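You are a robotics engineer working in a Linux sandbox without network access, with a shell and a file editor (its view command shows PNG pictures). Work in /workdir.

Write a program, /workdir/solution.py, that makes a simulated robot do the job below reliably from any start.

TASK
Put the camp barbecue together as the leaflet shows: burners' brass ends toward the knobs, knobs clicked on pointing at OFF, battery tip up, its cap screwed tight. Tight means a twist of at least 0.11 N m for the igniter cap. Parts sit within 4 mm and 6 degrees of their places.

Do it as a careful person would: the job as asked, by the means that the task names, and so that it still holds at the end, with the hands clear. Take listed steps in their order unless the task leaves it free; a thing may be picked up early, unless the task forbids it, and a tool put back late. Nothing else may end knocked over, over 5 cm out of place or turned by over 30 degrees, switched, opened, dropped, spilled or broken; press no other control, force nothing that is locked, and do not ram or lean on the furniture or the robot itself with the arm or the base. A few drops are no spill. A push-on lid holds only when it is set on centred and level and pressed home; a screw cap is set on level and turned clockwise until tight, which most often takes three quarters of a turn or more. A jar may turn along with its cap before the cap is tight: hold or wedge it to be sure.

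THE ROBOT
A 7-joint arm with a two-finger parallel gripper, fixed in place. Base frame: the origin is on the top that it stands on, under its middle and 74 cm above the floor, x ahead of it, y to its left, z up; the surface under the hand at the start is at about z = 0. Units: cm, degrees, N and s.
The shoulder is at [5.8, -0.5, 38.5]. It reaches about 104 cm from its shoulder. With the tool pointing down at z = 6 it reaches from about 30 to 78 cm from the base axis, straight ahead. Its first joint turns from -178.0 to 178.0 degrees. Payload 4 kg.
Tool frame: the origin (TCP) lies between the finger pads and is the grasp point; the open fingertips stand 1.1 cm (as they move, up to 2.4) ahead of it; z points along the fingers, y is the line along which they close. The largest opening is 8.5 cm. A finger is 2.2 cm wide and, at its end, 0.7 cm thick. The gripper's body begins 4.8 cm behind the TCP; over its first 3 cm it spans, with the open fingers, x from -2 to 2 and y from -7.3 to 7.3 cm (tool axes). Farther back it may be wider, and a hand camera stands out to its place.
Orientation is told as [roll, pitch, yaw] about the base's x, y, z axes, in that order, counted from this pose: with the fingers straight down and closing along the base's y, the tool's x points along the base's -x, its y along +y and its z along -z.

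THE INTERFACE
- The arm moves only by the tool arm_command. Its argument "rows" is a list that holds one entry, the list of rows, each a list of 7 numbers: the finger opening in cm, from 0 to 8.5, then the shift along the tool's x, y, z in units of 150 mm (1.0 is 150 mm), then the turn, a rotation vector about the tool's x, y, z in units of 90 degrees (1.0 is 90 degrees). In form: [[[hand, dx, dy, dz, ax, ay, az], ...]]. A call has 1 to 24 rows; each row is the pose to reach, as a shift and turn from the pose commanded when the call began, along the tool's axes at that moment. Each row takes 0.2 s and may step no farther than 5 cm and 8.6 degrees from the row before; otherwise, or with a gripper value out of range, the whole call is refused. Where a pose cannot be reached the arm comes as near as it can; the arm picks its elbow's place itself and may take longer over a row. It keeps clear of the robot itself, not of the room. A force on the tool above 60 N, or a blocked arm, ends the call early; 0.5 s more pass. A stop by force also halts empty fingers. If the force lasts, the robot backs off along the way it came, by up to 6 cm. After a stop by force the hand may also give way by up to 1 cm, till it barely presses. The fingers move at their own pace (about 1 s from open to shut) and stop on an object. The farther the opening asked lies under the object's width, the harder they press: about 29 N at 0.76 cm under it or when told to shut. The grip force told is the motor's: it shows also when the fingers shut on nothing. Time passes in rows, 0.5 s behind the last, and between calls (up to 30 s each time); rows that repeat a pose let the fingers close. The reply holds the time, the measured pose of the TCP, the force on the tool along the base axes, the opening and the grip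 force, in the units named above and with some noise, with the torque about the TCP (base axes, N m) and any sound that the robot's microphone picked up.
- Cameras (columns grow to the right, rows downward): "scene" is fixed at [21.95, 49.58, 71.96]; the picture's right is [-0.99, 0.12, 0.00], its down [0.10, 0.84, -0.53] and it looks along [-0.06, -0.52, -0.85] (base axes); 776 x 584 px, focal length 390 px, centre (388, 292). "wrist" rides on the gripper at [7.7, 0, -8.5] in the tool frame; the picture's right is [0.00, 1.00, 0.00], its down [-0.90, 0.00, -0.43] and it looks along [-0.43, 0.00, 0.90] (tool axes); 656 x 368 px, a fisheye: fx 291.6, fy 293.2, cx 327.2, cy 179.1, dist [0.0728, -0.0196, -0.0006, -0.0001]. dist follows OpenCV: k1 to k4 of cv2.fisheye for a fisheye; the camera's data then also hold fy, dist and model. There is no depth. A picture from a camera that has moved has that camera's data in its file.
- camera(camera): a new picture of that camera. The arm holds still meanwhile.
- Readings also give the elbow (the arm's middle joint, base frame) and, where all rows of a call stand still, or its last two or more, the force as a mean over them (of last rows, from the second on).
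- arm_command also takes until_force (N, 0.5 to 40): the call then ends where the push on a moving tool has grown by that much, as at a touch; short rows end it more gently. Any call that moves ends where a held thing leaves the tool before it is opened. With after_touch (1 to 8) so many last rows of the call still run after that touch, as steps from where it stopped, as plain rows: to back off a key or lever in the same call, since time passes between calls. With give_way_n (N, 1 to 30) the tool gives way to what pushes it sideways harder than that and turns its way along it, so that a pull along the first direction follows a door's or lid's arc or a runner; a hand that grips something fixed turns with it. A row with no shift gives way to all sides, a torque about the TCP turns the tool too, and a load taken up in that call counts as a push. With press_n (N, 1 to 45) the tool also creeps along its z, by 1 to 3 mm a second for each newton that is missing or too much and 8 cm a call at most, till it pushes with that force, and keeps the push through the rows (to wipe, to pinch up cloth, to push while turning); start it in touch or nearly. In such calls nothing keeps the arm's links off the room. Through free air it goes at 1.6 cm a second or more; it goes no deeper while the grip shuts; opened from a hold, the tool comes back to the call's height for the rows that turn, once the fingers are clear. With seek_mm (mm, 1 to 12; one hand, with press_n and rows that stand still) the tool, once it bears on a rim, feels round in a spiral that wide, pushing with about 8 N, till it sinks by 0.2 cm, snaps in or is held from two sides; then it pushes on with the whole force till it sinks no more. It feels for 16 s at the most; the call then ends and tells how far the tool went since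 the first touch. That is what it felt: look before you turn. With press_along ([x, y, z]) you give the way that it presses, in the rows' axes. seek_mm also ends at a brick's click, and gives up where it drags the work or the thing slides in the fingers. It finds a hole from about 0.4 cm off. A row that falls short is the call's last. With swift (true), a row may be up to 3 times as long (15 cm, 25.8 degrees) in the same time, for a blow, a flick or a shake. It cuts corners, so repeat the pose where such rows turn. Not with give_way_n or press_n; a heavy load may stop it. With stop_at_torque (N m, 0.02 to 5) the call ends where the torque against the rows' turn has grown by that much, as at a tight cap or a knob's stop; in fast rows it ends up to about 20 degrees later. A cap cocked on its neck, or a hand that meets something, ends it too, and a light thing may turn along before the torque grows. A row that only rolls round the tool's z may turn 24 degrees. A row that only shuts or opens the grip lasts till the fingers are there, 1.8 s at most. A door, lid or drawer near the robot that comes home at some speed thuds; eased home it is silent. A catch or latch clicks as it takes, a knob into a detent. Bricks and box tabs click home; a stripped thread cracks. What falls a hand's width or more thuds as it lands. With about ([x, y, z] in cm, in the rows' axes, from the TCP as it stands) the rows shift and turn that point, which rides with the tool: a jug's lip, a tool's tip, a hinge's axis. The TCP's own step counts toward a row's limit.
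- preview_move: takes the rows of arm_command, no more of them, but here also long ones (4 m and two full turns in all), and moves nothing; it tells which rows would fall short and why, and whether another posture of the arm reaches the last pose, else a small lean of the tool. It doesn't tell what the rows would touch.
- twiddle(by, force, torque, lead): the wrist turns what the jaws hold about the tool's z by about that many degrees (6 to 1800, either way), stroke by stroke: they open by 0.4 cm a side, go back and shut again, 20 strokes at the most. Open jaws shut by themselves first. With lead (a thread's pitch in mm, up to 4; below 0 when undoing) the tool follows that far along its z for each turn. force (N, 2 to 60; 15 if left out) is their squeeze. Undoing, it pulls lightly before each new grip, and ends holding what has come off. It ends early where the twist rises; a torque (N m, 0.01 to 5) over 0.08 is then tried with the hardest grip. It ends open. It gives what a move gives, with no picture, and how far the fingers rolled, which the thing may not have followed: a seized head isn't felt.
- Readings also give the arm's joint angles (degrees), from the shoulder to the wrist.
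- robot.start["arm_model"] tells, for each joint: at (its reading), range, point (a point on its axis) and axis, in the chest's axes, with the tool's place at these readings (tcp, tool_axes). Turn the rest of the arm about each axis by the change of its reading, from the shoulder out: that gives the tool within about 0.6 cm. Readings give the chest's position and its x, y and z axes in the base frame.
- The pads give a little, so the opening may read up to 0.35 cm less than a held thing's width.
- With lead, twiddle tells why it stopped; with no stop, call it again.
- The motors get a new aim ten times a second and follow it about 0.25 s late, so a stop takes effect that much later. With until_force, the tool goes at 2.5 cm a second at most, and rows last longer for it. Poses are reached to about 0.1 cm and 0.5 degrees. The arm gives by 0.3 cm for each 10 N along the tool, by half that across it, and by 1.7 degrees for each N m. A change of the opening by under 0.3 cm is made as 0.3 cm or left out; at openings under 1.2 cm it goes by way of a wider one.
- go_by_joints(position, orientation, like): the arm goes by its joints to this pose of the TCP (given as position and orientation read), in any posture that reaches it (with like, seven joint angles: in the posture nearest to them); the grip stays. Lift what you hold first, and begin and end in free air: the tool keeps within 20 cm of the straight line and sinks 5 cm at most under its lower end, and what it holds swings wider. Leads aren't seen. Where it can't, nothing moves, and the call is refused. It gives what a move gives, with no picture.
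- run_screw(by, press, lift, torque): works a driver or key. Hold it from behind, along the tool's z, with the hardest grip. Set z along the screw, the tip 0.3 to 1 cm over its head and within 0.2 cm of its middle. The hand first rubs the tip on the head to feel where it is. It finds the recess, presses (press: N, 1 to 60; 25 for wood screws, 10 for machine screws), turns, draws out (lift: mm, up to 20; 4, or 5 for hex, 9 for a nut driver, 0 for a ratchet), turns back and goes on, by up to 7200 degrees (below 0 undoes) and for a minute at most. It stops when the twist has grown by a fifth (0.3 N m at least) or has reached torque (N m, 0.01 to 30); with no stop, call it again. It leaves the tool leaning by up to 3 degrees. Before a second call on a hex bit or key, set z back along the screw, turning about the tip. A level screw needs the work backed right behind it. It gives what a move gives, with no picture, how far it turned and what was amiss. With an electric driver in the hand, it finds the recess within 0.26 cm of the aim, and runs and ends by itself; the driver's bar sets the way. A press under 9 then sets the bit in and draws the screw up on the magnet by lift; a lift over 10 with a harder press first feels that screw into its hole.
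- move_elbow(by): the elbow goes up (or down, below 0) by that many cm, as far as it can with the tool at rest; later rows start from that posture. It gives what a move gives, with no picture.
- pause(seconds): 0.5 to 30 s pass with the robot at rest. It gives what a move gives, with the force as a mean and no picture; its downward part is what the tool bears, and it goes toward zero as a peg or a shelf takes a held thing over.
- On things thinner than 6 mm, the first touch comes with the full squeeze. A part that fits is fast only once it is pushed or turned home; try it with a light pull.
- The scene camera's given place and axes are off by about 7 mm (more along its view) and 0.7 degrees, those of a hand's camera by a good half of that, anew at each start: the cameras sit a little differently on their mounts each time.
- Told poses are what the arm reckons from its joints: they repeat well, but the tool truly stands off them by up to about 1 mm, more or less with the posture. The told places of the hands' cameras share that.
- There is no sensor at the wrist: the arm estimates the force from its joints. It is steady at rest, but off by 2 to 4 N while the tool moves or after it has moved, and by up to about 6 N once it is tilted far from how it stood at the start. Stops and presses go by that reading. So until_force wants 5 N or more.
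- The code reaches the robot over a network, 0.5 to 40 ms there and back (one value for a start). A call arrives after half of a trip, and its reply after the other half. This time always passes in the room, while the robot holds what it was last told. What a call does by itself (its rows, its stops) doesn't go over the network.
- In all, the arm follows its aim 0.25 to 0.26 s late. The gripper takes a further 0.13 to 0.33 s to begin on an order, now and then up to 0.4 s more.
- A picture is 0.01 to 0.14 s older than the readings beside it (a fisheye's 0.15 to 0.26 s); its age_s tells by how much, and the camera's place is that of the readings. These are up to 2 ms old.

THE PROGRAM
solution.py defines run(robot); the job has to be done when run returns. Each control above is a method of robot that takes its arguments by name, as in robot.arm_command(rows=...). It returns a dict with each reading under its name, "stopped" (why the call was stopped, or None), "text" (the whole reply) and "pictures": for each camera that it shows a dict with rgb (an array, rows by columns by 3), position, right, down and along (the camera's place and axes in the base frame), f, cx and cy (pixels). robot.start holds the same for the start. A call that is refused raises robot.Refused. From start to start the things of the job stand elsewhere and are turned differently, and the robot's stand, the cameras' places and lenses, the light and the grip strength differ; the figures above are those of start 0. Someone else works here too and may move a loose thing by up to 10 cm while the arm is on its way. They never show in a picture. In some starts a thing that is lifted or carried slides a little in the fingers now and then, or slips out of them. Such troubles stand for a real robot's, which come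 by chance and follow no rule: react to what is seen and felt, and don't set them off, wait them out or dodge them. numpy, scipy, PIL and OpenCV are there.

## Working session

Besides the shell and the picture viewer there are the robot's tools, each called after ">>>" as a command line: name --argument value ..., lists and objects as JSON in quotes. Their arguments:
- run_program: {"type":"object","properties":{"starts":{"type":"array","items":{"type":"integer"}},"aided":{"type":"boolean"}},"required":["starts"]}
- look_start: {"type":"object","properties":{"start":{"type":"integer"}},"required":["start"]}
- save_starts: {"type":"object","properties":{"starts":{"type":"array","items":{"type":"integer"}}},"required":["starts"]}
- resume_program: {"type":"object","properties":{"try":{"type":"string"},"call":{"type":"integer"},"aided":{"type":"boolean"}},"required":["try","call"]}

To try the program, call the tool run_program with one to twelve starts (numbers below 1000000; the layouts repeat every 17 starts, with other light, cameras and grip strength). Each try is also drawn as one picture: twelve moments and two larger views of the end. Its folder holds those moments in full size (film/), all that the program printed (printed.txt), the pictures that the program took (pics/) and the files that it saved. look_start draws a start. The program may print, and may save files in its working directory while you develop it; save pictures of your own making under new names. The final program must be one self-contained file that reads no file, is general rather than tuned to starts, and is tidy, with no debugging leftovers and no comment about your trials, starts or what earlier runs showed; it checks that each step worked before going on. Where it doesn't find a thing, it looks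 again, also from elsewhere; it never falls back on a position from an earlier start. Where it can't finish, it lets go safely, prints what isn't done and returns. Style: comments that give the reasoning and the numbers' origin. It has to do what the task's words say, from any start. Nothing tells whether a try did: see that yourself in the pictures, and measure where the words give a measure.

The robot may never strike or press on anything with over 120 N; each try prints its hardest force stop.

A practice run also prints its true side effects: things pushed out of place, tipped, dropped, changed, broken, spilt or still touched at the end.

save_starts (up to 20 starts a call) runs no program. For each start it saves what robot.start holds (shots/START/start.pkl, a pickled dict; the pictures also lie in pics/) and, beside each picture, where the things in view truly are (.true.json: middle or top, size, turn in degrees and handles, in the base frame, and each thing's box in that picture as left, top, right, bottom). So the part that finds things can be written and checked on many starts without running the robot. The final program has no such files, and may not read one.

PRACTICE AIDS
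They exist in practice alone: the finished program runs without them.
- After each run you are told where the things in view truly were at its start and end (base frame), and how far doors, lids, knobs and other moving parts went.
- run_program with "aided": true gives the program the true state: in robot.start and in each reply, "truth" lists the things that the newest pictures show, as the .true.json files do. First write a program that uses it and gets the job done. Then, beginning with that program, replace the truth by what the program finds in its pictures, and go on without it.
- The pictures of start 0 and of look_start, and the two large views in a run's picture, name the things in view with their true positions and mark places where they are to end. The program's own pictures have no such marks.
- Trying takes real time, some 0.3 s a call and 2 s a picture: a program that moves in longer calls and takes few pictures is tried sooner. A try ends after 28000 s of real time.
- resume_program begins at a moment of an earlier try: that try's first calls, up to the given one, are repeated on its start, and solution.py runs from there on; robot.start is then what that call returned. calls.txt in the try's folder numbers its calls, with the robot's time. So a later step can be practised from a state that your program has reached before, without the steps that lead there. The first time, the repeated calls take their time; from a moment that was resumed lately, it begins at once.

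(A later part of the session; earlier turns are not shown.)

```bash
cd /workdir && cat src/a_geom.py src/b_shapes.py
```

```text
import collections
import contextlib
import dataclasses
import functools
import itertools

import cv2
import numpy as np
from scipy.ndimage import uniform_filter
from scipy.spatial import ConvexHull
from scipy.spatial.transform import Rotation

# ----------------------------------------------------------------------------------------------
# Poses are 4 x 4 matrices; lengths are in cm and angles in degrees.
# ----------------------------------------------------------------------------------------------

inv = np.linalg.inv
SAME = np.eye(4)
DOWN = np.diag([-1.0, 1.0, -1.0, 1.0])  # the tool at roll, pitch and yaw 0


def shift(x=0.0, y=0.0, z=0.0):
    pose = np.eye(4)
    pose[:3, 3] = x, y, z
    return pose


def spin(x=0.0, y=0.0, z=0.0):
    """The turn by this rotation vector."""
    pose = np.eye(4)
    pose[:3, :3] = cv2.Rodrigues(np.radians(np.array([x, y, z], float)))[0]
    return pose


def nudge(six):
    return shift(*six[:3]) @ spin(*six[3:6])


def turn_of(pose):
    return Rotation.from_matrix(pose[:3, :3]).as_rotvec(degrees=True)


def apply(pose, points):
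    return np.asarray(points, float) @ pose[:3, :3].T + pose[:3, 3]


def at_height(pose, z):
    return shift(z=z - pose[2, 3]) @ pose


def slid(pose, numbers):
    """The pose moved in its own level plane: by x, by y and by a yaw."""
    return pose @ shift(*numbers[:2]) @ spin(z=numbers[2])


def about(point, turn):
    return shift(*point) @ turn @ shift(*-np.asarray(point))


def heading(pose):
    """The yaw, read from the y axis: the closing line of the tool, the length of a part."""
    return np.degrees(np.arctan2(-pose[0, 1], pose[1, 1]))


def tilt(pose):
    return np.degrees(np.arccos(np.clip(pose[2, 2], -1, 1)))


def apart(a, b):
    """The level distance between two poses."""
    return np.linalg.norm(a[:2, 3] - b[:2, 3])


def near(offset, length, angle):
    return np.linalg.norm(offset[:3, 3]) < length and np.linalg.norm(turn_of(offset)) < angle


def wrap(angle):
    return (angle + 180) % 360 - 180


def unit(vectors):
    return vectors / (np.linalg.norm(vectors, axis=-1, keepdims=True) + 1e-9)


def sin(angle):
    return np.sin(np.radians(angle))


def cos(angle):
    return np.cos(np.radians(angle))


# ----------------------------------------------------------------------------------------------
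# Shapes. One model of each thing serves to find it, to measure it and to keep clear of it.
# ----------------------------------------------------------------------------------------------

COLOURS = ["wood", "red", "white", "dark", "brass", "blue", "grey", "slate"]


class Prism:
    """A convex outline drawn out along one axis. A round one shows no creases on its side."""

    def __init__(self, outline, axis, span, colour=None, rounded=False):
        outline = np.array(outline, float)
        outline = outline[ConvexHull(outline).vertices]
        sides = np.roll(outline, -1, axis=0) - outline
        normals = np.insert(unit(sides[:, ::-1] * [1, -1]), axis, 0, axis=1)
        low, high = (np.insert(outline, axis, end, axis=1) for end in span)
        along = np.eye(3)[axis]
        self.colour, self.corners = colour, np.vstack([low, high])
        self.normals = np.vstack([normals, -along, along])
        self.offsets = (self.corners @ self.normals.T).max(axis=0)
        self.edges = []  # two ends, the normals of the two faces, whether it is rounded off
        for i, normal in enumerate(normals):
            j = (i + 1) % len(normals)
            self.edges += [(low[i], low[j], normal, -along, False),
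                           (high[i], high[j], normal, along, False),
                           (low[j], high[j], normal, normals[j], rounded)]

    def distance(self, points):
        """Below zero inside; outside it is never more than the true distance."""
        return (points @ self.normals.T - self.offsets).max(axis=-1)

    def hides(self, eye, points, margin):
        """Whether the line of sight to each point passes within `margin` of the prism."""
        room = self.offsets + margin - self.normals @ eye
        rate = (points - eye) @ self.normals.T
        share = room / np.where(np.abs(rate) < 1e-9, 1e-9, rate)
        enter = np.where(rate <= -1e-9, share, 0).max(axis=-1)
        leave = np.where(rate > -1e-9, share, 1).min(axis=-1)
        return enter < leave


def box(x, y, z, colour=None):
    return Prism(list(itertools.product(x, y)), 2, sorted(z), colour)


def rod(radius, z, colour=None, at=(0, 0), sides=24):
    angles = np.arange(sides) * 360 / sides
    return Prism(np.c_[cos(angles), sin(angles)] * radius + at, 2, z, colour, rounded=True)


def bar(half_profile, y, colour=None):
    """A prism along y; its profile, in x and z, is the same on both sides."""
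    return Prism([(side * x, z) for x, z in half_profile for side in (1, -1)], 1, y, colour)


class Shape:
    """Prisms that make up a thing, with points about `spacing` apart along their edges."""

    def __init__(self, *prisms, spacing=0.5, shiny=False):
        self.prisms, self.shiny = prisms, shiny
        samples = []
        for prism in prisms:
            colour = COLOURS.index(prism.colour) if prism.colour else -1
            for a, b, left, right, rounded in prism.edges:
                count = int(np.ceil(np.linalg.norm(b - a) / spacing))
                points = a + np.outer((np.arange(count) + 0.5) / count, b - a)
                for other in prisms:  # where prisms of one colour join, there is no edge
                    if other is not prism and other.colour == prism.colour:
                        for way in (2 * left - right, 2 * right - left):
                            points = points[other.distance(points + 0.01 * way) > 0]
                facts = [*unit(b - a), *left, *right, rounded, colour]
                samples.append(np.c_[points, np.tile(facts, (len(points), 1))])
        samples = np.vstack(samples)
        self.points, self.tangents, self.left, self.right = np.split(samples[:, :12], 4, axis=1)
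        self.rounded, self.colours = samples[:, 12] > 0, samples[:, 13].astype(int)
        self.corners = np.vstack([prism.corners for prism in prisms])
        self.bounds = self.corners.min(axis=0), self.corners.max(axis=0)
        self.middle = np.mean(self.bounds, axis=0)
        self.radius = np.linalg.norm(self.points[:, :2], axis=1).max()
        self.long = self.radius > 5

    def lowest(self, pose):
        return apply(pose, self.corners)[:, 2].min()

    def grounded(self, pose):
        """The pose, raised or lowered until the shape just touches the plane z = 0."""
        return shift(z=-self.lowest(pose)) @ pose

    def distance(self, points):
        return np.min([prism.distance(points) for prism in self.prisms], axis=0)

    def spans(self, points):
        """Whether any of the points lies within the shape's bounding box."""
        return np.all((points > self.bounds[0]) & (points < self.bounds[1]), axis=1).any()

    def hides(self, eye, points, margin):
        return np.any([prism.hides(eye, points, margin) for prism in self.prisms], axis=0)

    def edges_seen_from(self, eye):
        """The numbers of the edge points that show from there; and which points lie on creases."""
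        left = np.sum((eye - self.points) * self.left, axis=1) > 0
        right = np.sum((eye - self.points) * self.right, axis=1) > 0
        facing = np.flatnonzero(np.where(self.rounded, left ^ right, left | right) & (self.colours >= 0))
        return facing[~self.hides(eye, self.points[facing], -0.02)], left & right


Thing = collections.namedtuple("Thing", "shape pose")


def gap(a, b):
    """The distance between two things, counted up to 3 cm."""
    least = 3.0
    for one, other in ((a, b), (b, a)):
        points = apply(inv(other.pose) @ one.pose, one.shape.points)
        low, high = other.shape.bounds
        points = points[np.all((points > low - least) & (points < high + least), axis=1)]
        if len(points):
            least = min(least, other.shape.distance(points).min())
    return least


# The things' sizes were measured in close pictures and by the opening of the fingers. A part's
# origin is the middle of its foot. The long ones run along y; a knob points along +y.
TUBE_PROFILE = [(0.6, 0), (1.1, 0.4), (1.1, 1.2), (0.6, 1.6)]
TUBE = Shape(bar(TUBE_PROFILE, (-5.22, 7.3), "white"), bar(TUBE_PROFILE, (-7.3, -5.22), "brass"), shiny=True)
GUARD = Shape(*(Prism([(s * x, z) for x, z in sheet], 1, (-8.1, 8.1), "slate") for s in (1, -1)
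                for sheet in ([(2.2, 0), (2.2, 0.9), (2.05, 0.9), (2.05, 0)],
                              [(2.2, 0.9), (0, 2.1), (0, 1.93), (2.2, 0.73)])))
GRIDDLE = Shape(box((-4.37, 4.37), (-8.77, 8.77), (0, 0.4), "dark"),
                *(box((s * 4.08, s * 4.37), (-8.77, 8.77), (0, 2.13), "dark") for s in (1, -1)),
                *(box((-4.37, 4.37), (s * 8.5, s * 8.77), (0, 1.15), "dark") for s in (1, -1)))
BARS = 2.07  # from one bar of a grate to the next
GRATE = Shape(*(box((x - 0.24, x + 0.24), (-8.79, 8.79), (0.05, 1.03), "dark")
                for x in BARS * np.arange(-2, 3)),
              *(box((-4.38, 4.38), (s * 8.22, s * 8.79), (0.05, 1.03), "dark") for s in (1, -1)))
# The battery's bare upper third mirrors the table, so it is given no colour.
BATTERY = Shape(rod(0.69, (0, 3.3), "blue"), rod(0.69, (3.3, 4.76)), rod(0.69, (4.76, 4.78), "grey"))
CAP = Shape(rod(1.5, (0, 2.6), "dark"), rod(0.83, (2.6, 2.92), "red"))
THREAD = 0.6  # how far the cap sinks as it is screwed on
KNOB = Shape(rod(1.69, (0, 1.13), "dark"), bar([(0.6, 1.13), (0.54, 2.67)], (-1.62, 1.62), "dark"),
             box((-0.23, 0.23), (0.28, 1.56), (2.67, 2.69), "white"), spacing=0.25)

# The barbecue's origin is on the table under the middle of its firebox; the knobs' deck lies at -y.
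BAYS = (-9, 0, 9)
STEMS = [(x, -13.05) for x in (-10.5, -4.0, 2.5)]
WELL = (10.3, -13.05)
BARBECUE = Shape(
    box((-14.15, 14.15), (-16.75, -9.6), (0, 9.65)), box((-14, 14), (-9.5, 9.5), (0, 2.2)),  # deck, floor
    *(box((-14.15, 14.15), (s * 9.0, s * 9.6), (0, 10.4)) for s in (1, -1)),  # walls
    *(box((s * 13.6, s * 14.15), (-9.6, 9.6), (0, 10.4)) for s in (1, -1)),
    *(box((-14, 14), (s * y, s * 9.5), (0, z)) for y, z in ((7.5, 6.6), (8.3, 9.2)) for s in (1, -1)),  # ledges
    *(box((x - 1.6, x + 1.6), (s * 4.45, s * 4.95), (0, 6)) for x in BAYS for s in (1, -1)),  # burners' cradles
    *(rod(0.28, (9.65, 10.9), at=at, sides=4) for at in STEMS),
    rod(1.05, (9.65, 10.3), at=WELL, sides=8),
    box((14, 16.3), (-13.8, -12.3), (4, 6.5)),  # gas inlet
    *(box((s * 14, s * 16.85), (-4.9, 4.9), (8, 9)) for s in (1, -1)), spacing=1)  # handles
# Its pose is measured by what stays in sight to the end: the deck, the rounded rim and the sockets.
RIM = [(s * (0.09 + 0.2 * sin(a)), 10.23 + 0.2 * cos(a)) for s in (1, -1) for a in (10, 35, 60, 90)]
TOP = Shape(
    box((-14.15, 14.15), (-16.73, -9.5), (9.64, 9.65), "red"),
    *(Prism(np.add(RIM, (s * 9.29, 0)), 0, (-13.6, 13.6), "red", rounded=True) for s in (1, -1)),
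    *(Prism(np.add(RIM, (s * 13.87, 0)), 1, (-9.6, 9.6), "red", rounded=True) for s in (1, -1)),
    *(rod(0.9, (9.65, 9.8), "white", at) for at in STEMS),
    rod(1.05, (9.65, 10.3), "dark", WELL))

LEAFLET = Shape(Prism([(-9.65, 0), (3.3, 26.5), (3.4, 26.5), (-9.55, 0)], 0, (-21, 21), "white"),
                Prism([(-9.5, 0), (3.4, 26.4), (9.65, 0)], 0, (-20.9, 20.9)), spacing=1.5)
TABLE = Shape(box((-150, 150), (-150, 150), (-20, 0)), spacing=100)
# The robot stands at the table's back edge. No picture covers what is behind that, so it counts as solid.
BACKGROUND = Shape(box((-150, 150), (17, 60), (0, 100)), spacing=100)
# The robot's own stand, in the base frame: foot, plate, first link and camera pole.
STAND = Shape(rod(12.5, (0, 4), sides=16), box((-10, 11.5), (-14, 21), (7.3, 10)),
              rod(5, (10, 45), at=(6, 0), sides=8), rod(4.5, (10, 70), at=(-6, 16), sides=8), spacing=1.5)
# Behind the hand, in the tool frame: the camera with its bracket, and the wrist.
WRIST = Shape(box((0, 10), (-2.5, 2.5), (-12, -7.5)), box((0, 9), (-4.5, 4.5), (-16.5, -12)),
              box((-5.5, -3), (-2.3, 2.3), (-11.5, -7.5)), rod(4.8, (-36, -14), sides=8), spacing=1.5)
WIDEST = 8.5


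def fingertip(width):
    """How far the tips stand ahead of the TCP. On their 5.75 cm links they swing from 1.1 to 2.4."""
    return 1.1 - 4.4 + np.sqrt(5.75 ** 2 - (width / 2 - 0.57) ** 2)


@functools.cache
def hand(width):
    """The gripper at an opening, in the tool frame; its linkage is as the hand camera shows it."""
    inner, tip = width / 2, fingertip(width)
    swing = np.degrees(np.arccos((inner - 0.57) / 5.75)) - 56.7
    y, z = 3.06 + 3.17 * cos(swing), -8.35 + 3.17 * sin(swing)
    finger = [(inner, tip), (inner + 0.7, tip), (inner + 1.15, tip - 1.2),
              (inner + 1.15, tip - 4), (inner, tip - 4)]
    links = [(inner + 0.1, tip - 3.9), (inner + 1.2, tip - 3.9), (inner + 3.2, tip - 4.7),
             (y + 0.7, z), (y + 0.3, z - 0.8), (0.7, -8.5)]
    knuckle = [(inner + 0.1, tip - 3.9), (inner + 1.3, tip - 3.9), (2, -8.5), (0.7, -8.5)]
    return Shape(*(Prism([(s * a, b) for a, b in outline], 0, (-half, half))
                   for s in (1, -1) for outline, half in ((finger, 1.1), (links, 1.3), (knuckle, 2.0))),
                 box((-2.0, 2.0), (-3.8, 3.8), (-8.7, -6.3)), rod(3.8, (-14, -8.7), sides=12), spacing=1)
```

```bash
cd /workdir && cat src/c_view.py
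```

```text
# ----------------------------------------------------------------------------------------------
# Seeing.
# ----------------------------------------------------------------------------------------------

MOUNT = shift(7.7, 0, -8.5) @ spin(y=-25.5) @ spin(z=90)  # the hand camera as told, in the tool frame


def ramp(value, low, high):
    return np.clip((value - low) / (high - low), 0, 1)


def sample(image, pixels):
    pixels = pixels.astype(np.float32)
    return cv2.remap(image, pixels[..., 0], pixels[..., 1], cv2.INTER_LINEAR)


def lookup(image, pixels, *layers):
    """The image's values at pixels that are given as complex numbers."""
    rows, columns = (np.clip(along + 0.5, 0, size - 1).astype(int)
                     for along, size in zip((pixels.imag, pixels.real), image.shape[-2:]))
    return image[(*layers, rows, columns)]


class View:
    """A picture, the camera's pose, and how much each pixel looks like each of the COLOURS."""

    def __init__(self, picture, pose, blinds=()):
        self.picture, self.pose = picture, pose
        self.blinds = list(blinds)  # things in front of all that is looked for
        self.screens = []  # things that may be in front of it or behind it
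        self.rgb = cv2.GaussianBlur(picture["rgb"].astype(np.float32), (0, 0), 0.6)
        shade = np.log(self.rgb + 8)
        # Colours are judged against the table top, which takes out the light and the colour cast.
        red, green, blue = np.moveaxis(shade, -1, 0)
        table = (np.abs(red - green - 0.28) < 0.17) & (np.abs(green - blue - 0.55) < 0.35) & (green > 4.2)
        table = np.median(shade[table], axis=0) if table.mean() > 0.01 else (5.3, 5.1, 4.75)
        red, green, blue = np.moveaxis(shade - np.float32(table), -1, 0)
        redder, yellower = red - green, green - blue
        is_red, is_brass = ramp(redder, 0.15, 0.4), ramp(yellower - redder, 0.12, 0.3)
        # Where red is clipped, it is taken to fade with the yellow, as it does on shiny wood.
        redder = np.where(self.rgb[..., 0] > 245, np.maximum(redder, np.minimum(0.6 * yellower, 0)), redder)
        # Steel and black plastic are 0.5 less saturated than the wood; thin bars make up by darkness.
        is_grey = ramp(0.4 * np.maximum(-green - 0.2, 0) - redder - yellower, 0.22, 0.42) * (1 - is_red)
        # The flame guards are 0.1 bluer than the firebox, and the battery is bluer again by as much.
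        is_slate = is_grey * (0.3 + 0.7 * ramp(-cv2.blur(yellower, (3, 3)), 0.27, 0.36))
        self.colours = np.float32([(1 - is_grey) * (1 - is_red) * (1 - is_brass), is_red,
                                   is_grey * ramp(green, -0.45, -0.1), is_grey * ramp(-green, 0.1, 0.4),
                                   is_brass, ramp(-yellower, 0.38, 0.54), is_grey, is_slate])

    def project(self, points):
        picture = self.picture
        x, y, z = np.moveaxis(apply(inv(self.pose), points), -1, 0)
        if picture.get("model") == "fisheye":
            radius = np.hypot(x, y) + 1e-9
            angle = np.arctan2(radius, z)
            scale = angle * np.polyval([*picture["dist"][::-1], 1], np.minimum(angle, 1.3) ** 2) / radius
        else:
            scale = 1 / np.maximum(z, 1e-3)
        return np.stack([x * scale * picture["f"] + picture["cx"],
                         y * scale * picture.get("fy", picture["f"]) + picture["cy"]], axis=-1)

    def framed(self, pixels):
        """Whether pixels lie in the picture and clear of a fisheye's black corners."""
        size = np.array(self.rgb.shape[1::-1])
        inside = np.all((pixels > 3) & (pixels < size - 4), axis=-1)
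        return inside & (np.linalg.norm(pixels - size / 2, axis=-1) < size[0] / 2 - 8)

    def shows(self, points):
        seen = self.framed(self.project(points))
        for shape, pose in self.blinds + self.screens:
            seen &= ~shape.hides(apply(inv(pose), self.pose[:3, 3]), apply(inv(pose), points), 0.2)
        return seen

    def unblinded(self):
        """A mask of what the blinds leave of the picture: coarser than `shows`, but quicker."""
        mask = np.float32(self.framed(np.moveaxis(np.indices(self.rgb.shape[:2])[::-1], 0, -1)))
        for shape, pose in self.blinds:
            for prism in shape.prisms:
                points = np.vstack([np.linspace(*edge[:2], 4) for edge in prism.edges])
                cv2.fillConvexPoly(mask, cv2.convexHull(np.int32(self.project(apply(pose, points)))), 0)
        return cv2.erode(mask, np.ones((5, 5), np.uint8))

    def match(self, shape, pose, reach):
        """Looks across the shape's edges, `reach` pixels each way, for the edges in the picture.

        Gives the points' numbers, their outward normals in the picture, the matches and their worth."""
        seen, creases = shape.edges_seen_from(apply(inv(pose), self.pose[:3, 3]))
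        seen = seen[self.shows(apply(pose, shape.points[seen]))]
        points = shape.points[seen]
        if not len(seen):
            return seen, np.zeros((0, 2)), np.zeros((0, 2)), np.zeros(0)
        pixels, along, outward = (self.project(apply(pose, points + 0.02 * way)) for way in (
            0, shape.tangents[seen], shape.left[seen] + shape.right[seen]))
        normals = unit((along - pixels)[:, ::-1] * [1, -1])
        normals *= np.where(np.sum(normals * (outward - pixels), axis=1) < 0, -1, 1)[:, None]
        steps = np.arange(-reach - 2, reach + 2.1, 0.5)
        across = pixels[:, None] + steps[:, None] * normals[:, None]
        rgb = sample(self.rgb, across)
        slope = np.linalg.norm(rgb[:, 2:] - rgb[:, :-2], axis=-1)[:, 2:-2]
        own = np.array([sample(colour, across) for colour in self.colours])[
            shape.colours[seen], np.arange(len(seen))]
        # An outline counts most where the shape's own colour ends; a crease has it on both sides.
        inside, outside = own[:, :-8], own[:, 8:]
        fitting = np.where(creases[seen, None], 0.3 * inside * outside,
                           0.15 + 0.85 * ramp(inside - outside, 0, 1))
        if shape.shiny and reach <= 3:  # any facet may mirror its surroundings; all its edges are crisp
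            fitting = 0.15 + 0.85 * np.maximum(inside, outside)
        before, here, after = slope[:, :-2], slope[:, 1:-1], slope[:, 2:]
        worth = (here >= before) * (here > after) * fitting * self.framed(across[:, 4:-4])
        worth *= ramp(here / (rgb[:, 4:-4].mean(axis=-1) + 20), 0.03, 0.15)
        best = np.arange(len(seen)), np.argmax(worth * np.exp(-(steps[4:-4] / reach) ** 2), axis=1)
        peak = (after - before)[best] / (4 * here - 2 * before - 2 * after + 1e-6)[best]
        offset = steps[4:-4][best[1]] + 0.5 * np.clip(peak, -0.5, 0.5)
        return seen, normals, pixels + offset[:, None] * normals, worth[best]


def fit(shape, views, place, spread, reaches=(8, 5, 3, 2)):
    """The numbers that make `place(numbers, view)` put the shape's edges on those in the views.

    `spread` tells how far from zero each number is likely to be. Also gives the share of the
    edges that was met."""
    numbers = np.zeros(len(spread))
    for reach in reaches:
        matches = [view.match(shape, place(numbers, view), reach) for view in views]
        worth = np.concatenate([match[3] for match in matches])

        def misses(trial):
            return np.concatenate([
                np.sum((view.project(apply(place(trial, view), shape.points[seen])) - found) * normals, 1)
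                for view, (seen, normals, found, _) in zip(views, matches)])

        miss = misses(numbers)
        slopes = np.transpose([misses(numbers + 0.01 * way) - miss for way in np.eye(len(spread))]) / 0.01
        step, stiffness = np.zeros(len(spread)), 1 / np.square(spread)
        for scale in np.geomspace(reach, reach / 4, 6):
            weighted = slopes.T * 0.2 * worth / (1 + ((miss + slopes @ step) / scale) ** 2) ** 2
            step = -np.linalg.solve(weighted @ slopes + np.diag(stiffness),
                                    weighted @ miss + stiffness * numbers)
        numbers = numbers + step
    return numbers, np.sum(worth * (np.abs(misses(numbers)) < 1.2)) / max(len(worth), 20)


def confirms(view, shape, pose):
    """The lesser of the shares of lengthwise and of crosswise edges that a view meets.

    A thing that has slid along some of its edges still meets those. Where next to none show,
    the share is taken as middling."""
    seen, _, _, worth = view.match(shape, pose, 2)
    lengthwise = np.abs(shape.tangents[seen, 1]) > 0.7
    return min((worth[edges].sum() + 1) / (edges.sum() + 3) for edges in (lengthwise, ~lengthwise))


def patch(colour, z, xs, ys):
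    return colour, z, np.array(list(itertools.product(xs, ys)), float)


def ring(colour, z, radius):
    return colour, z, radius * np.c_[cos(np.arange(12) * 30), sin(np.arange(12) * 30)]


class Chart:
    """What several views show on level planes over a rectangle, which is centred on `frame`."""

    def __init__(self, views, frame, half_size, cell):
        self.views, self.frame, self.cell, self.layers = views, frame, cell, {}
        self.grid = np.stack(np.meshgrid(*(np.arange(-half, half, cell) for half in half_size), [0.0]),
                             axis=-1)[:, :, 0]

    def layer(self, z):
        if z not in self.layers:
            points = apply(self.frame @ shift(z=z), self.grid)
            # What no view shows looks a little like anything.
            weights, sums = 0.02, np.full((len(COLOURS), *points.shape[:2]), 0.02 * 0.2, np.float32)
            for view in self.views:
                pixels = view.project(points)
                nearness = (60 / np.linalg.norm(points - view.pose[:3, 3], axis=-1)) ** 4
                weight = np.float32(nearness) * sample(view.unblinded, pixels)
                sums = sums + weight * np.array([sample(colour, pixels) for colour in view.colours])
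                weights = weights + weight
            self.layers[z] = dict(zip(COLOURS, sums / weights))
        return self.layers[z]

    def bareness(self):
        wood = cv2.blur(np.float32(self.layer(0)["wood"]), (5, 5)) > 0.6  # the blur takes out knots and seams
        return cv2.distanceTransform(np.uint8(wood), cv2.DIST_L2, 5) * self.cell

    def bare(self, points):
        """How far the bare table top stretches round each of the points."""
        return lookup(self.bareness, (apply(inv(self.frame), points) - self.grid[0, 0]) @ [1, 1j, 0] / self.cell)

    def search(self, probes, yaws, spacing, least):
        """Poses, best first and `spacing` apart, at which all probes meet their colours."""
        rows, columns = self.grid.shape[:2]
        scores = np.ones((len(yaws), rows, columns), np.float32)
        for colour, z, points in probes:
            rim = int(np.linalg.norm(points, axis=1).max() / self.cell) + 2
            layer = np.pad(self.layer(z)[colour], rim, constant_values=0.2)
            for score, yaw in zip(scores, yaws):
                cells = np.rint(points @ spin(z=yaw)[:2, :2].T / self.cell).astype(int) + rim
                score *= 0.1 + 0.9 * sum(layer[y:y + rows, x:x + columns] for x, y in cells) / len(cells)
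        best, found = scores.max(axis=0) ** (1 / len(probes)), []
        while best.max() > least and len(found) < 8:
            y, x = np.unravel_index(best.argmax(), best.shape)
            yaw = yaws[scores[:, y, x].argmax()]
            found.append((self.frame @ shift(*self.grid[y, x]) @ spin(z=yaw), best[y, x]))
            best[np.linalg.norm(self.grid - self.grid[y, x], axis=-1) < spacing] = 0
        return found


# ----------------------------------------------------------------------------------------------
# Hunting for a part that has fallen, and so may lie anywhere and any way up.
# ----------------------------------------------------------------------------------------------

CHANCE = np.random.default_rng(0)
WAYS = unit(CHANCE.normal(size=(400, 3)))  # directions about 10 degrees apart
RANGE = 10  # how far from a spot a hunt goes: as far as most parts bounce


@functools.lru_cache(32)
def blurred(view, blur):
    """A view's edges and colours, spread over `blur` pixels.

    An edge is a complex number with twice the angle of its normal, so that speckle cancels out."""
    slope = (cv2.Sobel(view.rgb, -1, 1, 0) + 1j * cv2.Sobel(view.rgb, -1, 0, 1)) / 8
    edges = np.sum(slope ** 2, axis=-1) / (view.rgb.mean(axis=-1) + 20) ** 2
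    edges *= view.unblinded * ramp(np.abs(edges) ** 0.5, 0.025, 0.1) / (np.abs(edges) + 1e-9)
    edges = cv2.GaussianBlur(np.dstack([edges.real, edges.imag]), (0, 0), blur) @ [1, 1j]
    edges *= 0.8 * np.hypot(blur, 1)  # this brings a lone edge back to 1
    return (edges / np.maximum(np.abs(edges), 1),
            np.array([cv2.GaussianBlur(colour, (0, 0), blur / 2) for colour in view.colours]))


@functools.cache
def outlines(shape):
    """For each of the WAYS, 48 edge points that show from there: place, direction, colour, crease."""
    table = []
    for way in WAYS:
        seen, creases = shape.edges_seen_from(shape.middle + 25 * way)
        # Creases are faint, and the few crosswise edges have to fix a long part lengthwise.
        crosswise = shape.long & (np.abs(shape.tangents[seen, 1]) < 0.7)
        weights = np.cumsum(np.where(creases[seen], 0.4, 1) * (1 + crosswise))
        seen = seen[np.searchsorted(weights / weights[-1], (np.arange(48) + 0.5) / 48)]
        sense = np.sign(np.cross(shape.tangents[seen], shape.left[seen] + shape.right[seen]) @ way + 1e-9)
        table.append(np.c_[shape.points[seen] - shape.middle, shape.tangents[seen] * sense[:, None],
                           shape.colours[seen], creases[seen]])
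    return np.array(table)


def likeness(shape, views, turns, middles, blur):
    """For many poses at once: how well the shape's edges and colours lie on those in the views."""
    total = 0
    for view in views:
        eyes = np.einsum("nji,nj->ni", turns, view.pose[:3, 3] - middles)
        outline = outlines(shape)[np.argmax(eyes @ WAYS.T, axis=1)]
        points, tangents = (outline[..., i:i + 3] @ turns.transpose(0, 2, 1) for i in (0, 3))
        pixels, ahead = (view.project(middles[:, None] + points + far * tangents) @ [1, 1j] for far in (0, 0.05))
        inward = 1j * (ahead - pixels) / (np.abs(ahead - pixels) + 1e-9)
        edges, colours = blurred(view, blur)
        edge = np.clip((lookup(edges, pixels) * inward.conj() ** 2).real, 0, 1)
        inside, outside = (lookup(colours, pixels + side * inward, outline[..., 6].astype(int))
                           for side in (blur, -blur))
        score = (0.2 + edge) * (0.05 + inside) * np.where(outline[..., 7], 0.7 * outside, 1 - 0.75 * outside)
        total = total + np.where(lookup(view.unblinded, pixels), score, 0.1).mean(axis=1)
    return total / len(views)


class Volume:
    """How much each half centimetre of the space round a spot looks like a shape from all sides."""

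    def __init__(self, shape, views, spot, things):
        level = np.arange(-RANGE - shape.radius, RANGE + shape.radius, 0.5)
        self.grid = np.stack(np.meshgrid(level + spot[0], level + spot[1], np.arange(-0.5, 17, 0.5),
                                         indexing="ij"), axis=-1)
        self.bones = 0.9 * (shape.points[np.linspace(0, len(shape.points) - 1, 24, dtype=int)] - shape.middle)
        sums, counts = 0.1, 0.3  # what no view shows looks a little like anything
        for view in views:
            own = view.colours[np.unique(shape.colours[shape.colours >= 0])].max(axis=0)
            pixels = view.project(self.grid) @ [1, 1j]
            seen = lookup(view.unblinded, pixels)
            sums, counts = sums + seen * lookup(cv2.dilate(own, np.ones((5, 5))), pixels), counts + seen
        self.looks = (sums / counts) ** 2
        # A dark part stands out from what is round it; the dark firebox does not.
        self.looks *= 1 - 0.85 * uniform_filter(self.looks, (13, 13, 1), mode="nearest")
        self.looks[:, :, 0] = -1  # the table; where a known thing is, no other can be
        for other, pose in things:
            points = apply(inv(pose), self.grid)
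            near = np.all((points > other.bounds[0] - 0.3) & (points < other.bounds[1] + 0.3), axis=-1)
            near[near] = other.distance(points[near]) < (-0.2 if other is BARBECUE else 0.25)
            self.looks[near] = -1
        self.odds = np.maximum(self.looks, 1e-4) ** 3 * (np.abs(self.grid - spot)[..., :2].max(-1) < RANGE)

    def draw(self, count):
        """Random places, more of them where it looks right."""
        cells = CHANCE.choice(self.odds.size, count, p=self.odds.ravel() / self.odds.sum())
        return self.grid.reshape(-1, 3)[cells] + CHANCE.uniform(-0.25, 0.25, (count, 3))

    def filling(self, turns, middles):
        """The looks at 24 points of the shape, for many poses at once."""
        cells = np.rint((self.bones @ turns.transpose(0, 2, 1) + middles[:, None] - self.grid[0, 0, 0]) / 0.5)
        return self.looks[tuple(np.clip(cells.astype(int), 0, np.subtract(self.looks.shape, 1)).T)].T


def holes(views, pose):
    """The ripple on a burner's upper face, where two rows of holes come every 0.7 cm."""
    ys, ripple = np.arange(-4.5, 5, 0.1), 0
    points = apply(pose, np.stack(np.meshgrid([-0.3, 0.3], ys, [1.6]), axis=-1)[:, :, 0])
    for view in views:
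        if unit(view.pose[:3, 3] - pose[:3, 3]) @ pose[:3, 2] > 0.2:
            shade = np.log(sample(view.rgb, view.project(points)).mean(axis=-1) + 8)
            shade = np.clip(shade - cv2.blur(shade, (1, 7)), -0.2, 0.2)
            ripple += np.abs(np.exp(2j * np.pi * ys / 0.7) @ shade).mean() / len(ys) - 0.012
    return ripple  # below zero for plain steel (0.002 a view), above it for holes (0.06)


def hunt(shape, views, spot, things):
    """How sure it is, and the pose, of the best find of a shape round a spot.

    Many random poses are sifted by colour; the best then climb to ever less blurred edges."""
    volume = Volume(shape, views, spot, things)

    def rated(rate, turns, middles):
        return np.concatenate([rate(turns[i:i + 4000], middles[i:i + 4000]) for i in range(0, len(turns), 4000)])

    def score(turns, middles, blur):
        clashes = np.mean(volume.filling(turns, middles) < 0, axis=1)
        return likeness(shape, views, turns, middles, blur) * np.maximum(1 - 1.5 * clashes, 0)

    turns = Rotation.random(500000 if shape.long else 50000, random_state=CHANCE).as_matrix()
    if shape in (GRIDDLE, GRATE):  # these fall flat, and look much the same from below
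        turns = turns[turns[:, 2, 2] > cos(55)]
    middles = volume.draw(len(turns))
    scores = rated(lambda *poses: volume.filling(*poses).mean(axis=1), turns, middles)
    half = (shape.bounds[1] - shape.bounds[0]) / 2
    # Steps that move the edges by about the blur, at 12 pixels to the centimetre.
    strides = np.r_[1 / np.hypot(np.roll(half, 1), np.roll(half, 2)), np.maximum(half / 4, 1)] / 12
    for keep, blur, rounds in ((30000, 6, 0), (1500, 6, 20), (500, 4, 30), (150, 2.5, 50), (50, 1.5, 80)):
        turns, middles = (values[np.argsort(-scores)[:keep]] for values in (turns, middles))
        scores = rated(functools.partial(score, blur=blur), turns, middles)
        for _ in range(rounds):
            steps = CHANCE.normal(size=(keep, 6)) * CHANCE.integers(0, 2, (keep, 6))
            steps *= blur * strides * CHANCE.lognormal(0, 0.7, (keep, 1))
            trials = (turns @ Rotation.from_rotvec(steps[:, :3]).as_matrix(),
                      middles + np.einsum("nij,nj->ni", turns, steps[:, 3:]))
            trials += (score(*trials, blur),)
            better = trials[2] > scores
            turns[better], middles[better], scores[better] = (trial[better] for trial in trials)
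    best, finds = shift(*middles[scores.argmax()]), []
    best[:3, :3] = turns[scores.argmax()]
    for roll in range(0, 180, 15) if shape is TUBE else [0]:  # only sharp edges tell a tube's roll
        def place(numbers, _=None):
            return best @ spin(y=roll) @ nudge(numbers) @ shift(*-shape.middle)

        numbers, share = fit(shape, views, place, [1, 1, 1, 10, 10, 10], (3, 3, 2, 2))
        finds.append((share, place(numbers)))
    share, pose = max(finds, key=lambda find: find[0])
    if shape is TUBE:
        pose = max(pose, pose @ about(shape.middle, spin(y=180)), key=functools.partial(holes, views))
    return np.sqrt(share * score(pose[None, :3, :3], apply(pose, [shape.middle]), 1.5)[0]), pose
```

```bash
cd /workdir && cat src/d_kinds.py src/e_arm.py
```

```text
# ----------------------------------------------------------------------------------------------
# The parts: how each is recognised, how it may be held, and where it belongs.
# ----------------------------------------------------------------------------------------------

ROUND = range(0, 360, 30)
STEEPEST = 56  # a tool that leans more than this has its wrist on the table
# How far a part may be off in the grip, along and about the tool's axes. The pads centre it and
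# square it up. A small one is half hidden by the fingers: a picture only tells how far it sank.
LONG_PLAY = [0.5, 0.05, 0.5, 1, 3, 0.5]
SMALL_PLAY = [0.03, 0.01, 0.3, 0.01, 0.5, 0.01]


@dataclasses.dataclass(eq=False)
class Grasp:
    cost: float  # weighed against the hand's room in cm
    pose: np.ndarray  # of the tool, in the part's frame
    width: float  # of the part between the pads
    opening: float  # of the fingers as they come
    release: float  # and as they go
    play: list
    firm: bool = True  # else the part may turn as the fingers shut
    rest: int = 0  # the best of the kind's rests that it can be laid down in
    laid: np.ndarray = dataclasses.field(default_factory=SAME.copy)  # the part's pose for that

    def lowest(self, tool):
        """The height of the hand's lowest corner, open or shut."""
        return min(shape.lowest(tool) for shape in (hand(self.width), hand(round(self.opening, 1)), WRIST))

    def suits(self, pose):
        """Whether the table leaves room for this grasp on a part in that pose."""
        return tilt(pose @ self.pose) > 180 - STEEPEST and self.lowest(pose @ self.pose) > 0.05


def grasps(tip, width, openings, release, yaws=(90, -90), pitches=(0,), spots=((0, 0),), cost=0.0,
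           play=LONG_PLAY):
    """Grasps from above. `tip` is the height of the fingers' lowest corner; a pitch turns the tool
    about the closing line. Upright, central and wide open is best."""
    return [Grasp(cost + abs(pitch) / 100 + abs(y) / 20 + (yaw < 0) / 100 + (openings[0] - opening) / 4,
                  shift(x, y, tip + cos(pitch) + 1.1 * abs(sin(pitch))) @ spin(z=yaw) @ spin(y=pitch)
                  @ DOWN @ shift(z=1 - fingertip(width)), width, opening, release, play)
            for yaw in yaws for pitch in pitches for x, y in spots for opening in openings]


def pinches(corners, turns, bites, spots=(0,)):
    """Grasps for a fallen part: from above once it is turned so, `bites` cm past where the pads meet it."""
    found = []
    for turn in turns:
        points = apply(turn, corners)
        left, right = (points[side * points[:, 0] > np.max(side * points[:, 0]) - 0.03].mean(axis=0) for side in (-1, 1))
        (width, _, step), (x, y, z) = right - left, (right + left) / 2
        if abs(step) < 0.7 * width:  # else the pads would slide off
            found += [dataclasses.replace(grasp, pose=inv(turn) @ shift(x, y, z) @ grasp.pose, firm=False)
                      for bite in bites
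                      for grasp in grasps(-bite - abs(step) / 2, round(width, 1), (width + 1.3, width + 0.7), width + 1,
                                          pitches=(0, 15, -15, 30, -30, 40, -40, 50, -50), spots=[(0, y) for y in spots],
                                          cost=(bites[0] - bite) / 2 + abs(step) / width)]
    return found


def wood_round(x, y):
    return [patch("wood", 0.8, [s * x], np.linspace(1 - y, y - 1, 8)) for s in (1, -1)] + [
        patch("wood", 0.8, np.linspace(1.3 - x, x - 1.3, 4), (-y, y))]


@dataclasses.dataclass(eq=False)
class Kind:
    name: str
    shape: Shape
    probes: list  # the colours on and round it, as it stands on the table
    # The lowest scores that are believed; each lies between those of true finds and of false ones.
    least: float  # of the probes
    sure: float  # of a hunt; a close look is asked for 0.7 of it
    grasps: list  # for taking it to its seat
    pinches: list  # for taking it up when it has fallen
    rests: list  # ways to lay it down, each a list of turns: upright, then those that lead there
    give: float  # how far from upright it can be let go: half the angle at which it would tip
    turns: tuple = (0,)  # the yaws that leave it looking the same
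    drop: float = 0.0  # how far over its seat the fingers may be stopped; the walls then guide it

    def rescues(self):
        """The pinches that fit round the part, each with the best way to lay it down."""
        fitting = (self.laying(grasp) for grasp in self.pinches
                   if gap(Thing(WRIST, grasp.pose), Thing(self.shape, SAME)) > 0.5)
        return sorted((grasp for grasp in fitting if grasp), key=lambda grasp: grasp.cost)

    def laying(self, grasp):
        for rest, turns in enumerate([[SAME], *self.rests]):
            turn = max(turns, key=lambda turn: tilt(turn @ grasp.pose))
            axis = unit(np.cross((turn @ grasp.pose)[:3, 2], [0, 0, -1]))
            give = 0 if rest else self.give
            for angle in np.arange(0, give + 1, 5):
                laid = self.shape.grounded(spin(*axis * angle) @ turn @ shift(*-self.shape.middle))
                fall = max(0.1 - grasp.lowest(laid @ grasp.pose), 0)  # where the hand would meet the table
                if tilt(laid @ grasp.pose) > 180 - STEEPEST and fall <= give / 35:
                    cost = grasp.cost + 2 * rest + angle / 50 + fall / 2 + (180 - tilt(laid @ grasp.pose)) / 100
                    return dataclasses.replace(grasp, cost=cost, rest=rest, laid=shift(z=fall) @ laid)
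        return None

    def sequels(self, grasp):
        """The best few grasps that get the part further once this one has laid it down."""
        better = [other for other in self.rescues if other.rest < grasp.rest] or self.grasps[:1]
        return list(itertools.islice((other for other in better if other.suits(grasp.laid)), 4))


ALONG = [(0, 0), (0, 2), (0, -2)]
ANY_ROLL = [spin(y=roll) for roll in range(0, 360, 15)]
ON_END = [spin(x=90), spin(x=-90)]
ON_SIDE = [spin(x=90) @ spin(z=yaw) for yaw in range(0, 360, 15)]
UPRIGHT = [spin(z=yaw) for yaw in range(0, 180, 15)]
UPSIDE_DOWN = [spin(x=180) @ turn for turn in UPRIGHT]

BURNERS = Kind(
    "burner", TUBE,
    [patch("white", 1.2, (-0.6, 0.6), np.linspace(-4.5, 6.8, 10)),
     patch("brass", 1.2, (-0.5, 0.5), (-6.8, -5.9)), *wood_round(1.8, 8)], 0.72, 0.42,
    grasps(0.25, 2.2, (3.5, 2.9), 3.0, pitches=(0, 15, -15, 30, -30), spots=ALONG),
    pinches(TUBE.corners, ANY_ROLL, (0.6, 0.25), (0, 3, -3, 6, -6)),
    rests=[ON_END, [spin(y=180)], [spin(y=90), spin(y=-90)]], give=15)
GUARDS = Kind(
    "flame guard", GUARD,
    [*(patch("grey", 1.2, (s * 0.6, s * 1.7), np.linspace(-7.6, 7.6, 9)) for s in (1, -1)),
     *wood_round(2.9, 8.9)], 0.86, 0.27,
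    grasps(0.15, 4.4, (5.6, 5.1), 5.2, pitches=(0, 15, -15, 30, -30), spots=ALONG),
    pinches(GUARD.corners, ANY_ROLL, (0.6, 0.3, 0), (0, 3, -3, 6, -6)),
    rests=[ON_END, [spin(y=180)]], give=30, turns=(0, 180))
# The griddle is wider than the hand opens, so it is taken by a wall.
GRIDDLES = Kind(
    "griddle", GRIDDLE,
    [patch("dark", 0.8, np.linspace(-3.8, 3.8, 7), np.linspace(-8.2, 8.2, 9)), *wood_round(5.4, 9.6)], 0.9, 0.4,
    grasps(0.45, 0.3, (1.9, 1.3), 1.0, pitches=(0, 8, -8, 16, -16), spots=[(4.22, 0), (-4.22, 0)]),
    [grasp for wall in GRIDDLE.prisms[1:3] for grasp in pinches(wall.corners, [SAME], [0.5], (0, 3, -3))],
    rests=[], give=10, turns=(0, 180))
# A grate is taken round its three middle bars.
GRATES = Kind(
    "grate", GRATE,
    [patch("dark", 0.8, BARS * np.arange(-2, 3), np.linspace(-8.4, 8.4, 9)),
     patch("wood", 0.5, BARS * np.arange(-1.5, 2), np.linspace(-7, 7, 8)), *wood_round(5.2, 9.6)], 0.78, 0.4,
    grasps(0.12, 4.64, [5.3], 5.3, pitches=(0, 8, -8, 16, -16, 24, -24)),
    [grasp for grasp in pinches(Shape(*GRATE.prisms[1:4]).corners, [SAME], [0.35], (0, 3, -3)) if grasp.opening < 5.5],
    rests=[], give=10, turns=(0, 180))
BATTERIES = Kind(
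    "battery", BATTERY,
    [ring("blue", 0.2, 0.2), ring("grey", 0.4, 0.2), ring("grey", 4.8, 0.3), ring("wood", 2.5, 2)], 0.66, 0.38,
    grasps(2.7, 1.36, [3.0], 2.4, yaws=ROUND, pitches=(0, 15, -15, 30), play=SMALL_PLAY)
    + grasps(3.2, 1.36, [2.6], 2.4, yaws=range(0, 360, 8), pitches=(30, 37, 44, 51), play=SMALL_PLAY),
    pinches(BATTERY.corners, ON_SIDE, [0.55], (0, -1)) + pinches(BATTERY.prisms[0].corners, UPSIDE_DOWN, [0.8]),
    rests=[ON_SIDE], give=0, turns=ROUND, drop=1.1)
CAPS = Kind(
    "igniter cap", CAP, [ring("red", 2.7, 0.4), ring("dark", 2.7, 1.2), ring("wood", 1.2, 2.5)], 0.68, 0.45,
    grasps(0.9, 2.96, (4.4, 3.8), 4.4, yaws=ROUND, play=SMALL_PLAY),
    pinches(CAP.corners, ON_SIDE + UPRIGHT + UPSIDE_DOWN, [1.1]),
    rests=[ON_SIDE], give=20, turns=ROUND)
# A knob is taken by its blade, which the pads square up; failing that, round its base.
KNOBS = Kind(
    "knob", KNOB,
    [ring("dark", 0.8, 1.3), patch("white", 2.7, [0], (0.6, 0.9, 1.2)), ring("wood", 1.2, 2.5)], 0.75, 0.45,
    grasps(1.25, 1.2, [2.6], 2.2, pitches=(0, 12, -12, 24, -24), play=SMALL_PLAY)
    + grasps(0.2, 3.38, [4.6], 4.2, yaws=range(0, 360, 45), pitches=(0, 12), cost=0.4,
             play=[0.1, 0.1, 0.3, 0.01, 0.5, 10]),
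    pinches(KNOB.corners, ON_SIDE + UPSIDE_DOWN, [1.2]) + pinches(KNOB.corners, UPRIGHT, [0.4]),
    rests=[ON_SIDE], give=35)

# The leaflet's steps, with each part's seat in the barbecue's frame.
STEPS = ([(BURNERS, shift(x, 0, 4.4)) for x in BAYS]
         + [(GUARDS, shift(x, 0, 6.6)) for x in BAYS]
         + [(GRIDDLES, shift(-9.05, 0, 9.2)), (GRATES, shift(0, 0, 9.2)), (GRATES, shift(9.05, 0, 9.2))]
         + [(BATTERIES, shift(*WELL, 6.8)), (CAPS, shift(*WELL, 10.3))]
         + [(KNOBS, shift(*at, 9.8)) for at in STEMS])

BARBECUE_PROBES = [
    patch("red", 9.7, np.linspace(-12.5, 12.5, 11), (-15.5, -13, -10.7)),
    patch("dark", 9.7, np.linspace(-8, 8, 5), np.linspace(-5, 5, 4)),
    ("red", 10.4, np.array([(x, y) for x in (-13.8, 13.8) for y in np.linspace(-9, 9, 7)]
                           + [(x, 9.3) for x in np.linspace(-12, 12, 9)]))]
LEAFLET_PROBES = [
    patch("white", 0.7, np.linspace(-20, 20, 21), [-9.3]), patch("wood", 0, np.linspace(-20, 20, 21), [-10.4]),
    patch("white", 1.5, (-20.4, 20.4), [-8.9]), patch("wood", 1.5, (-21.7, 21.7), [-8.9]),
    patch("white", 9, (-20.3, 20.3), [-5.2])]


# ----------------------------------------------------------------------------------------------
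# The arm.
# ----------------------------------------------------------------------------------------------

class Setback(Exception):
    """A step did not go as planned: the program looks afresh and tries again."""


class FellShort(Setback):
    """A joint met its stop, or the arm kept clear of its stand."""


class Arm:
    """Moves the tool to poses in the base frame; `aim` is the pose that was last commanded."""

    def __init__(self, robot):
        self.robot = robot
        model, chest = robot.start["arm_model"], robot.start["chest position"]
        self.home_joints = np.array(model["at"])
        self.limits = np.array(model["range"])[:, 1] - [15, 5, 105, 0, 15, 12, 15]
        self.pivots, self.axes = np.add(model["point"], chest), unit(np.array(model["axis"]))
        self.home = shift(*np.add(model["tcp"], chest))
        self.home[:3, :3] = Rotation.from_matrix(np.transpose(model["tool_axes"])).as_matrix()
        self.wrist = [0, 0, -np.linalg.norm(self.home[:3, 3] - self.pivots[5])]  # in the tool frame
        self.sounds = ""
        self.note(robot.start)
        self.aim, self.opening = self.pose, WIDEST

    def note(self, reply):
        self.reply, self.width = reply, reply["width"]
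        self.sounds += str(reply.get("heard", ""))
        turn = Rotation.from_euler("xyz", reply["orientation"], degrees=True)
        self.pose = shift(*reply["position"]) @ spin(*turn.as_rotvec(degrees=True)) @ DOWN
        return reply["stopped"]

    def forward(self, joints):
        """The tool's pose at these joint angles, and each joint's pivot and axis."""
        pose, pivots, axes = SAME, [], []
        for pivot, axis, angle in zip(self.pivots, self.axes, joints - self.home_joints):
            pivots.append(apply(pose, pivot))
            axes.append(pose[:3, :3] @ axis)
            pose = pose @ about(pivot, spin(*axis * angle))
        return pose @ self.home, np.array(pivots), np.array(axes)

    def outward(self, pose):
        """The level direction from the first joint to a pose."""
        return unit((pose[:3, 3] - self.pivots[0]) * [1, 1, 0])

    def drawn_in(self, pose):
        """The pose, shifted level until the arm is neither quite stretched nor quite folded."""
        x, y, z = apply(pose, self.wrist) - self.pivots[1]
        # Upper arm and forearm are 42 and 31.5 cm long, and the elbow bends by 140 degrees at most.
        least, most = np.sqrt(np.maximum(np.square([27, 72.5]) - z ** 2, 0))
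        scale = np.clip(np.hypot(x, y), least, most) / np.hypot(x, y) - 1
        return shift(scale * x, scale * y) @ pose

    def joints_for(self, pose):
        """Joint angles for a pose with the elbow up, or None where it is out of easy reach."""
        if apart(self.drawn_in(pose), pose) > 0:
            return None
        x, y, _ = self.outward(pose @ shift(*self.wrist))
        bearing = np.degrees(np.arctan2(y, x))
        joints = np.array([bearing, 35, 0, 85, 0, 60, wrap(heading(pose) - bearing + 180)])
        for _ in range(40):
            joints = np.clip(joints, -self.limits, self.limits)
            tool, pivots, axes = self.forward(joints)
            error = np.r_[pose[:3, 3] - tool[:3, 3], 20 * np.radians(turn_of(pose @ inv(tool)))]
            if np.linalg.norm(error) < 0.1:
                return joints
            slopes = np.vstack([np.cross(axes, tool[:3, 3] - pivots).T, 20 * axes.T])
            # The upper arm twists only where the others cannot do it; a joint at its limit stays.
            eased = slopes * [1, 1, 0.05, 1, 1, 1, 1] * (np.abs(joints) < self.limits)
            step = np.degrees(eased.T @ np.linalg.solve(slopes @ eased.T + 0.2 * np.eye(6), error))
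            joints += step * 20 / max(20, np.abs(step).max())
        return None

    def reaches(self, *poses):
        return all(self.joints_for(pose) is not None for pose in poses)

    def leaned(self, pose, angle):
        """The pose with its fingers swung away from the robot, which lengthens the reach."""
        return about(pose[:3, 3], spin(*np.cross(self.outward(pose), [0, 0, angle]))) @ pose

    def follow(self, poses, step=4.0, hold=0, **options):
        """Goes through the poses, `step` cm a row. Tells whether a touch that was asked for came."""
        path = [self.aim]
        for pose in poses:
            start, leg = path[-1], inv(path[-1]) @ pose
            leg = np.r_[leg[:3, 3], turn_of(leg)]
            count = np.ceil(max(np.linalg.norm(leg[:3]) / step, np.linalg.norm(leg[3:]) / 8, 0.5))
            path += [start @ nudge(leg * (i + 1) / count) for i in range(int(count))]
        path = path[1:] + path[-1:] * hold
        for first in range(0, len(path), 20):  # 20 rows stay under half a turn
            legs = inv(self.aim) @ np.array(path[first:first + 20])
            rows = [[self.opening, *(leg[:3, 3] / 15).tolist(), *(turn_of(leg) / 90).tolist()]
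                    for leg in legs]
            stopped = self.note(self.robot.arm_command(rows=[rows], **options))
            self.aim = self.aim @ legs[-1]
            missed = np.linalg.norm(self.aim[:3, 3] - self.pose[:3, 3]) > 1
            if stopped or missed or "press_n" in options:
                self.aim = self.pose
                if options and "left the tool" not in (stopped or ""):
                    return True
                raise Setback(stopped) if stopped else FellShort("the arm fell short of its aim")
        return False

    def creep(self, poses):
        """Goes where nothing should be in the way. 15 N is well over the force reading's drift."""
        if self.follow(poses, step=0.5, until_force=15):
            raise Setback("something is in the hand's way")

    def rest(self, seconds=0.5):
        self.note(self.robot.pause(seconds=seconds))

    def settle(self, pose):
        """Goes to a pose in free air and takes out the arm's sag under its load."""
        self.follow([pose], step=1.5)
        self.rest()
        if np.linalg.norm(pose[:3, 3] - self.pose[:3, 3]) > 0.05:
            self.aim = self.pose  # rows are relative, so the correction stays in all later moves
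            self.follow([pose])

    def press(self, force, **options):
        """Pushes straight down, however the tool leans."""
        self.follow([self.aim], hold=5, press_n=force, press_along=(-self.aim[2, :3]).tolist(), **options)
        if not self.reply["stopped"]:  # the tool goes on pushing, by aiming deeper than it gets
            self.aim = shift(z=-0.05 * force) @ self.pose

    def grip(self, opening):
        if opening != self.opening:
            self.opening = float(opening)
            self.note(self.robot.arm_command(rows=[[[self.opening, 0, 0, 0, 0, 0, 0]]]))

    def raise_elbow(self):
        """Turning the wrist makes the elbow wander sideways; the plans count on it being up."""
        if abs(self.reply["joint angles"][2]) > 30:
            self.note(self.robot.move_elbow(by=30))

    def sweep(self, goal):
        """Poses on the way to a goal as the joints would take it, so that none meets its stop."""
        first, last = np.array(self.reply["joint angles"]), self.joints_for(goal)
        if last is None:
            raise Setback("a place is out of reach")
        count = int(max(np.abs(last - first).max() / 7, apart(self.aim, goal) / 3.5)) + 1
        return [self.forward(first + (last - first) * i / count)[0] for i in range(1, count)]
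```

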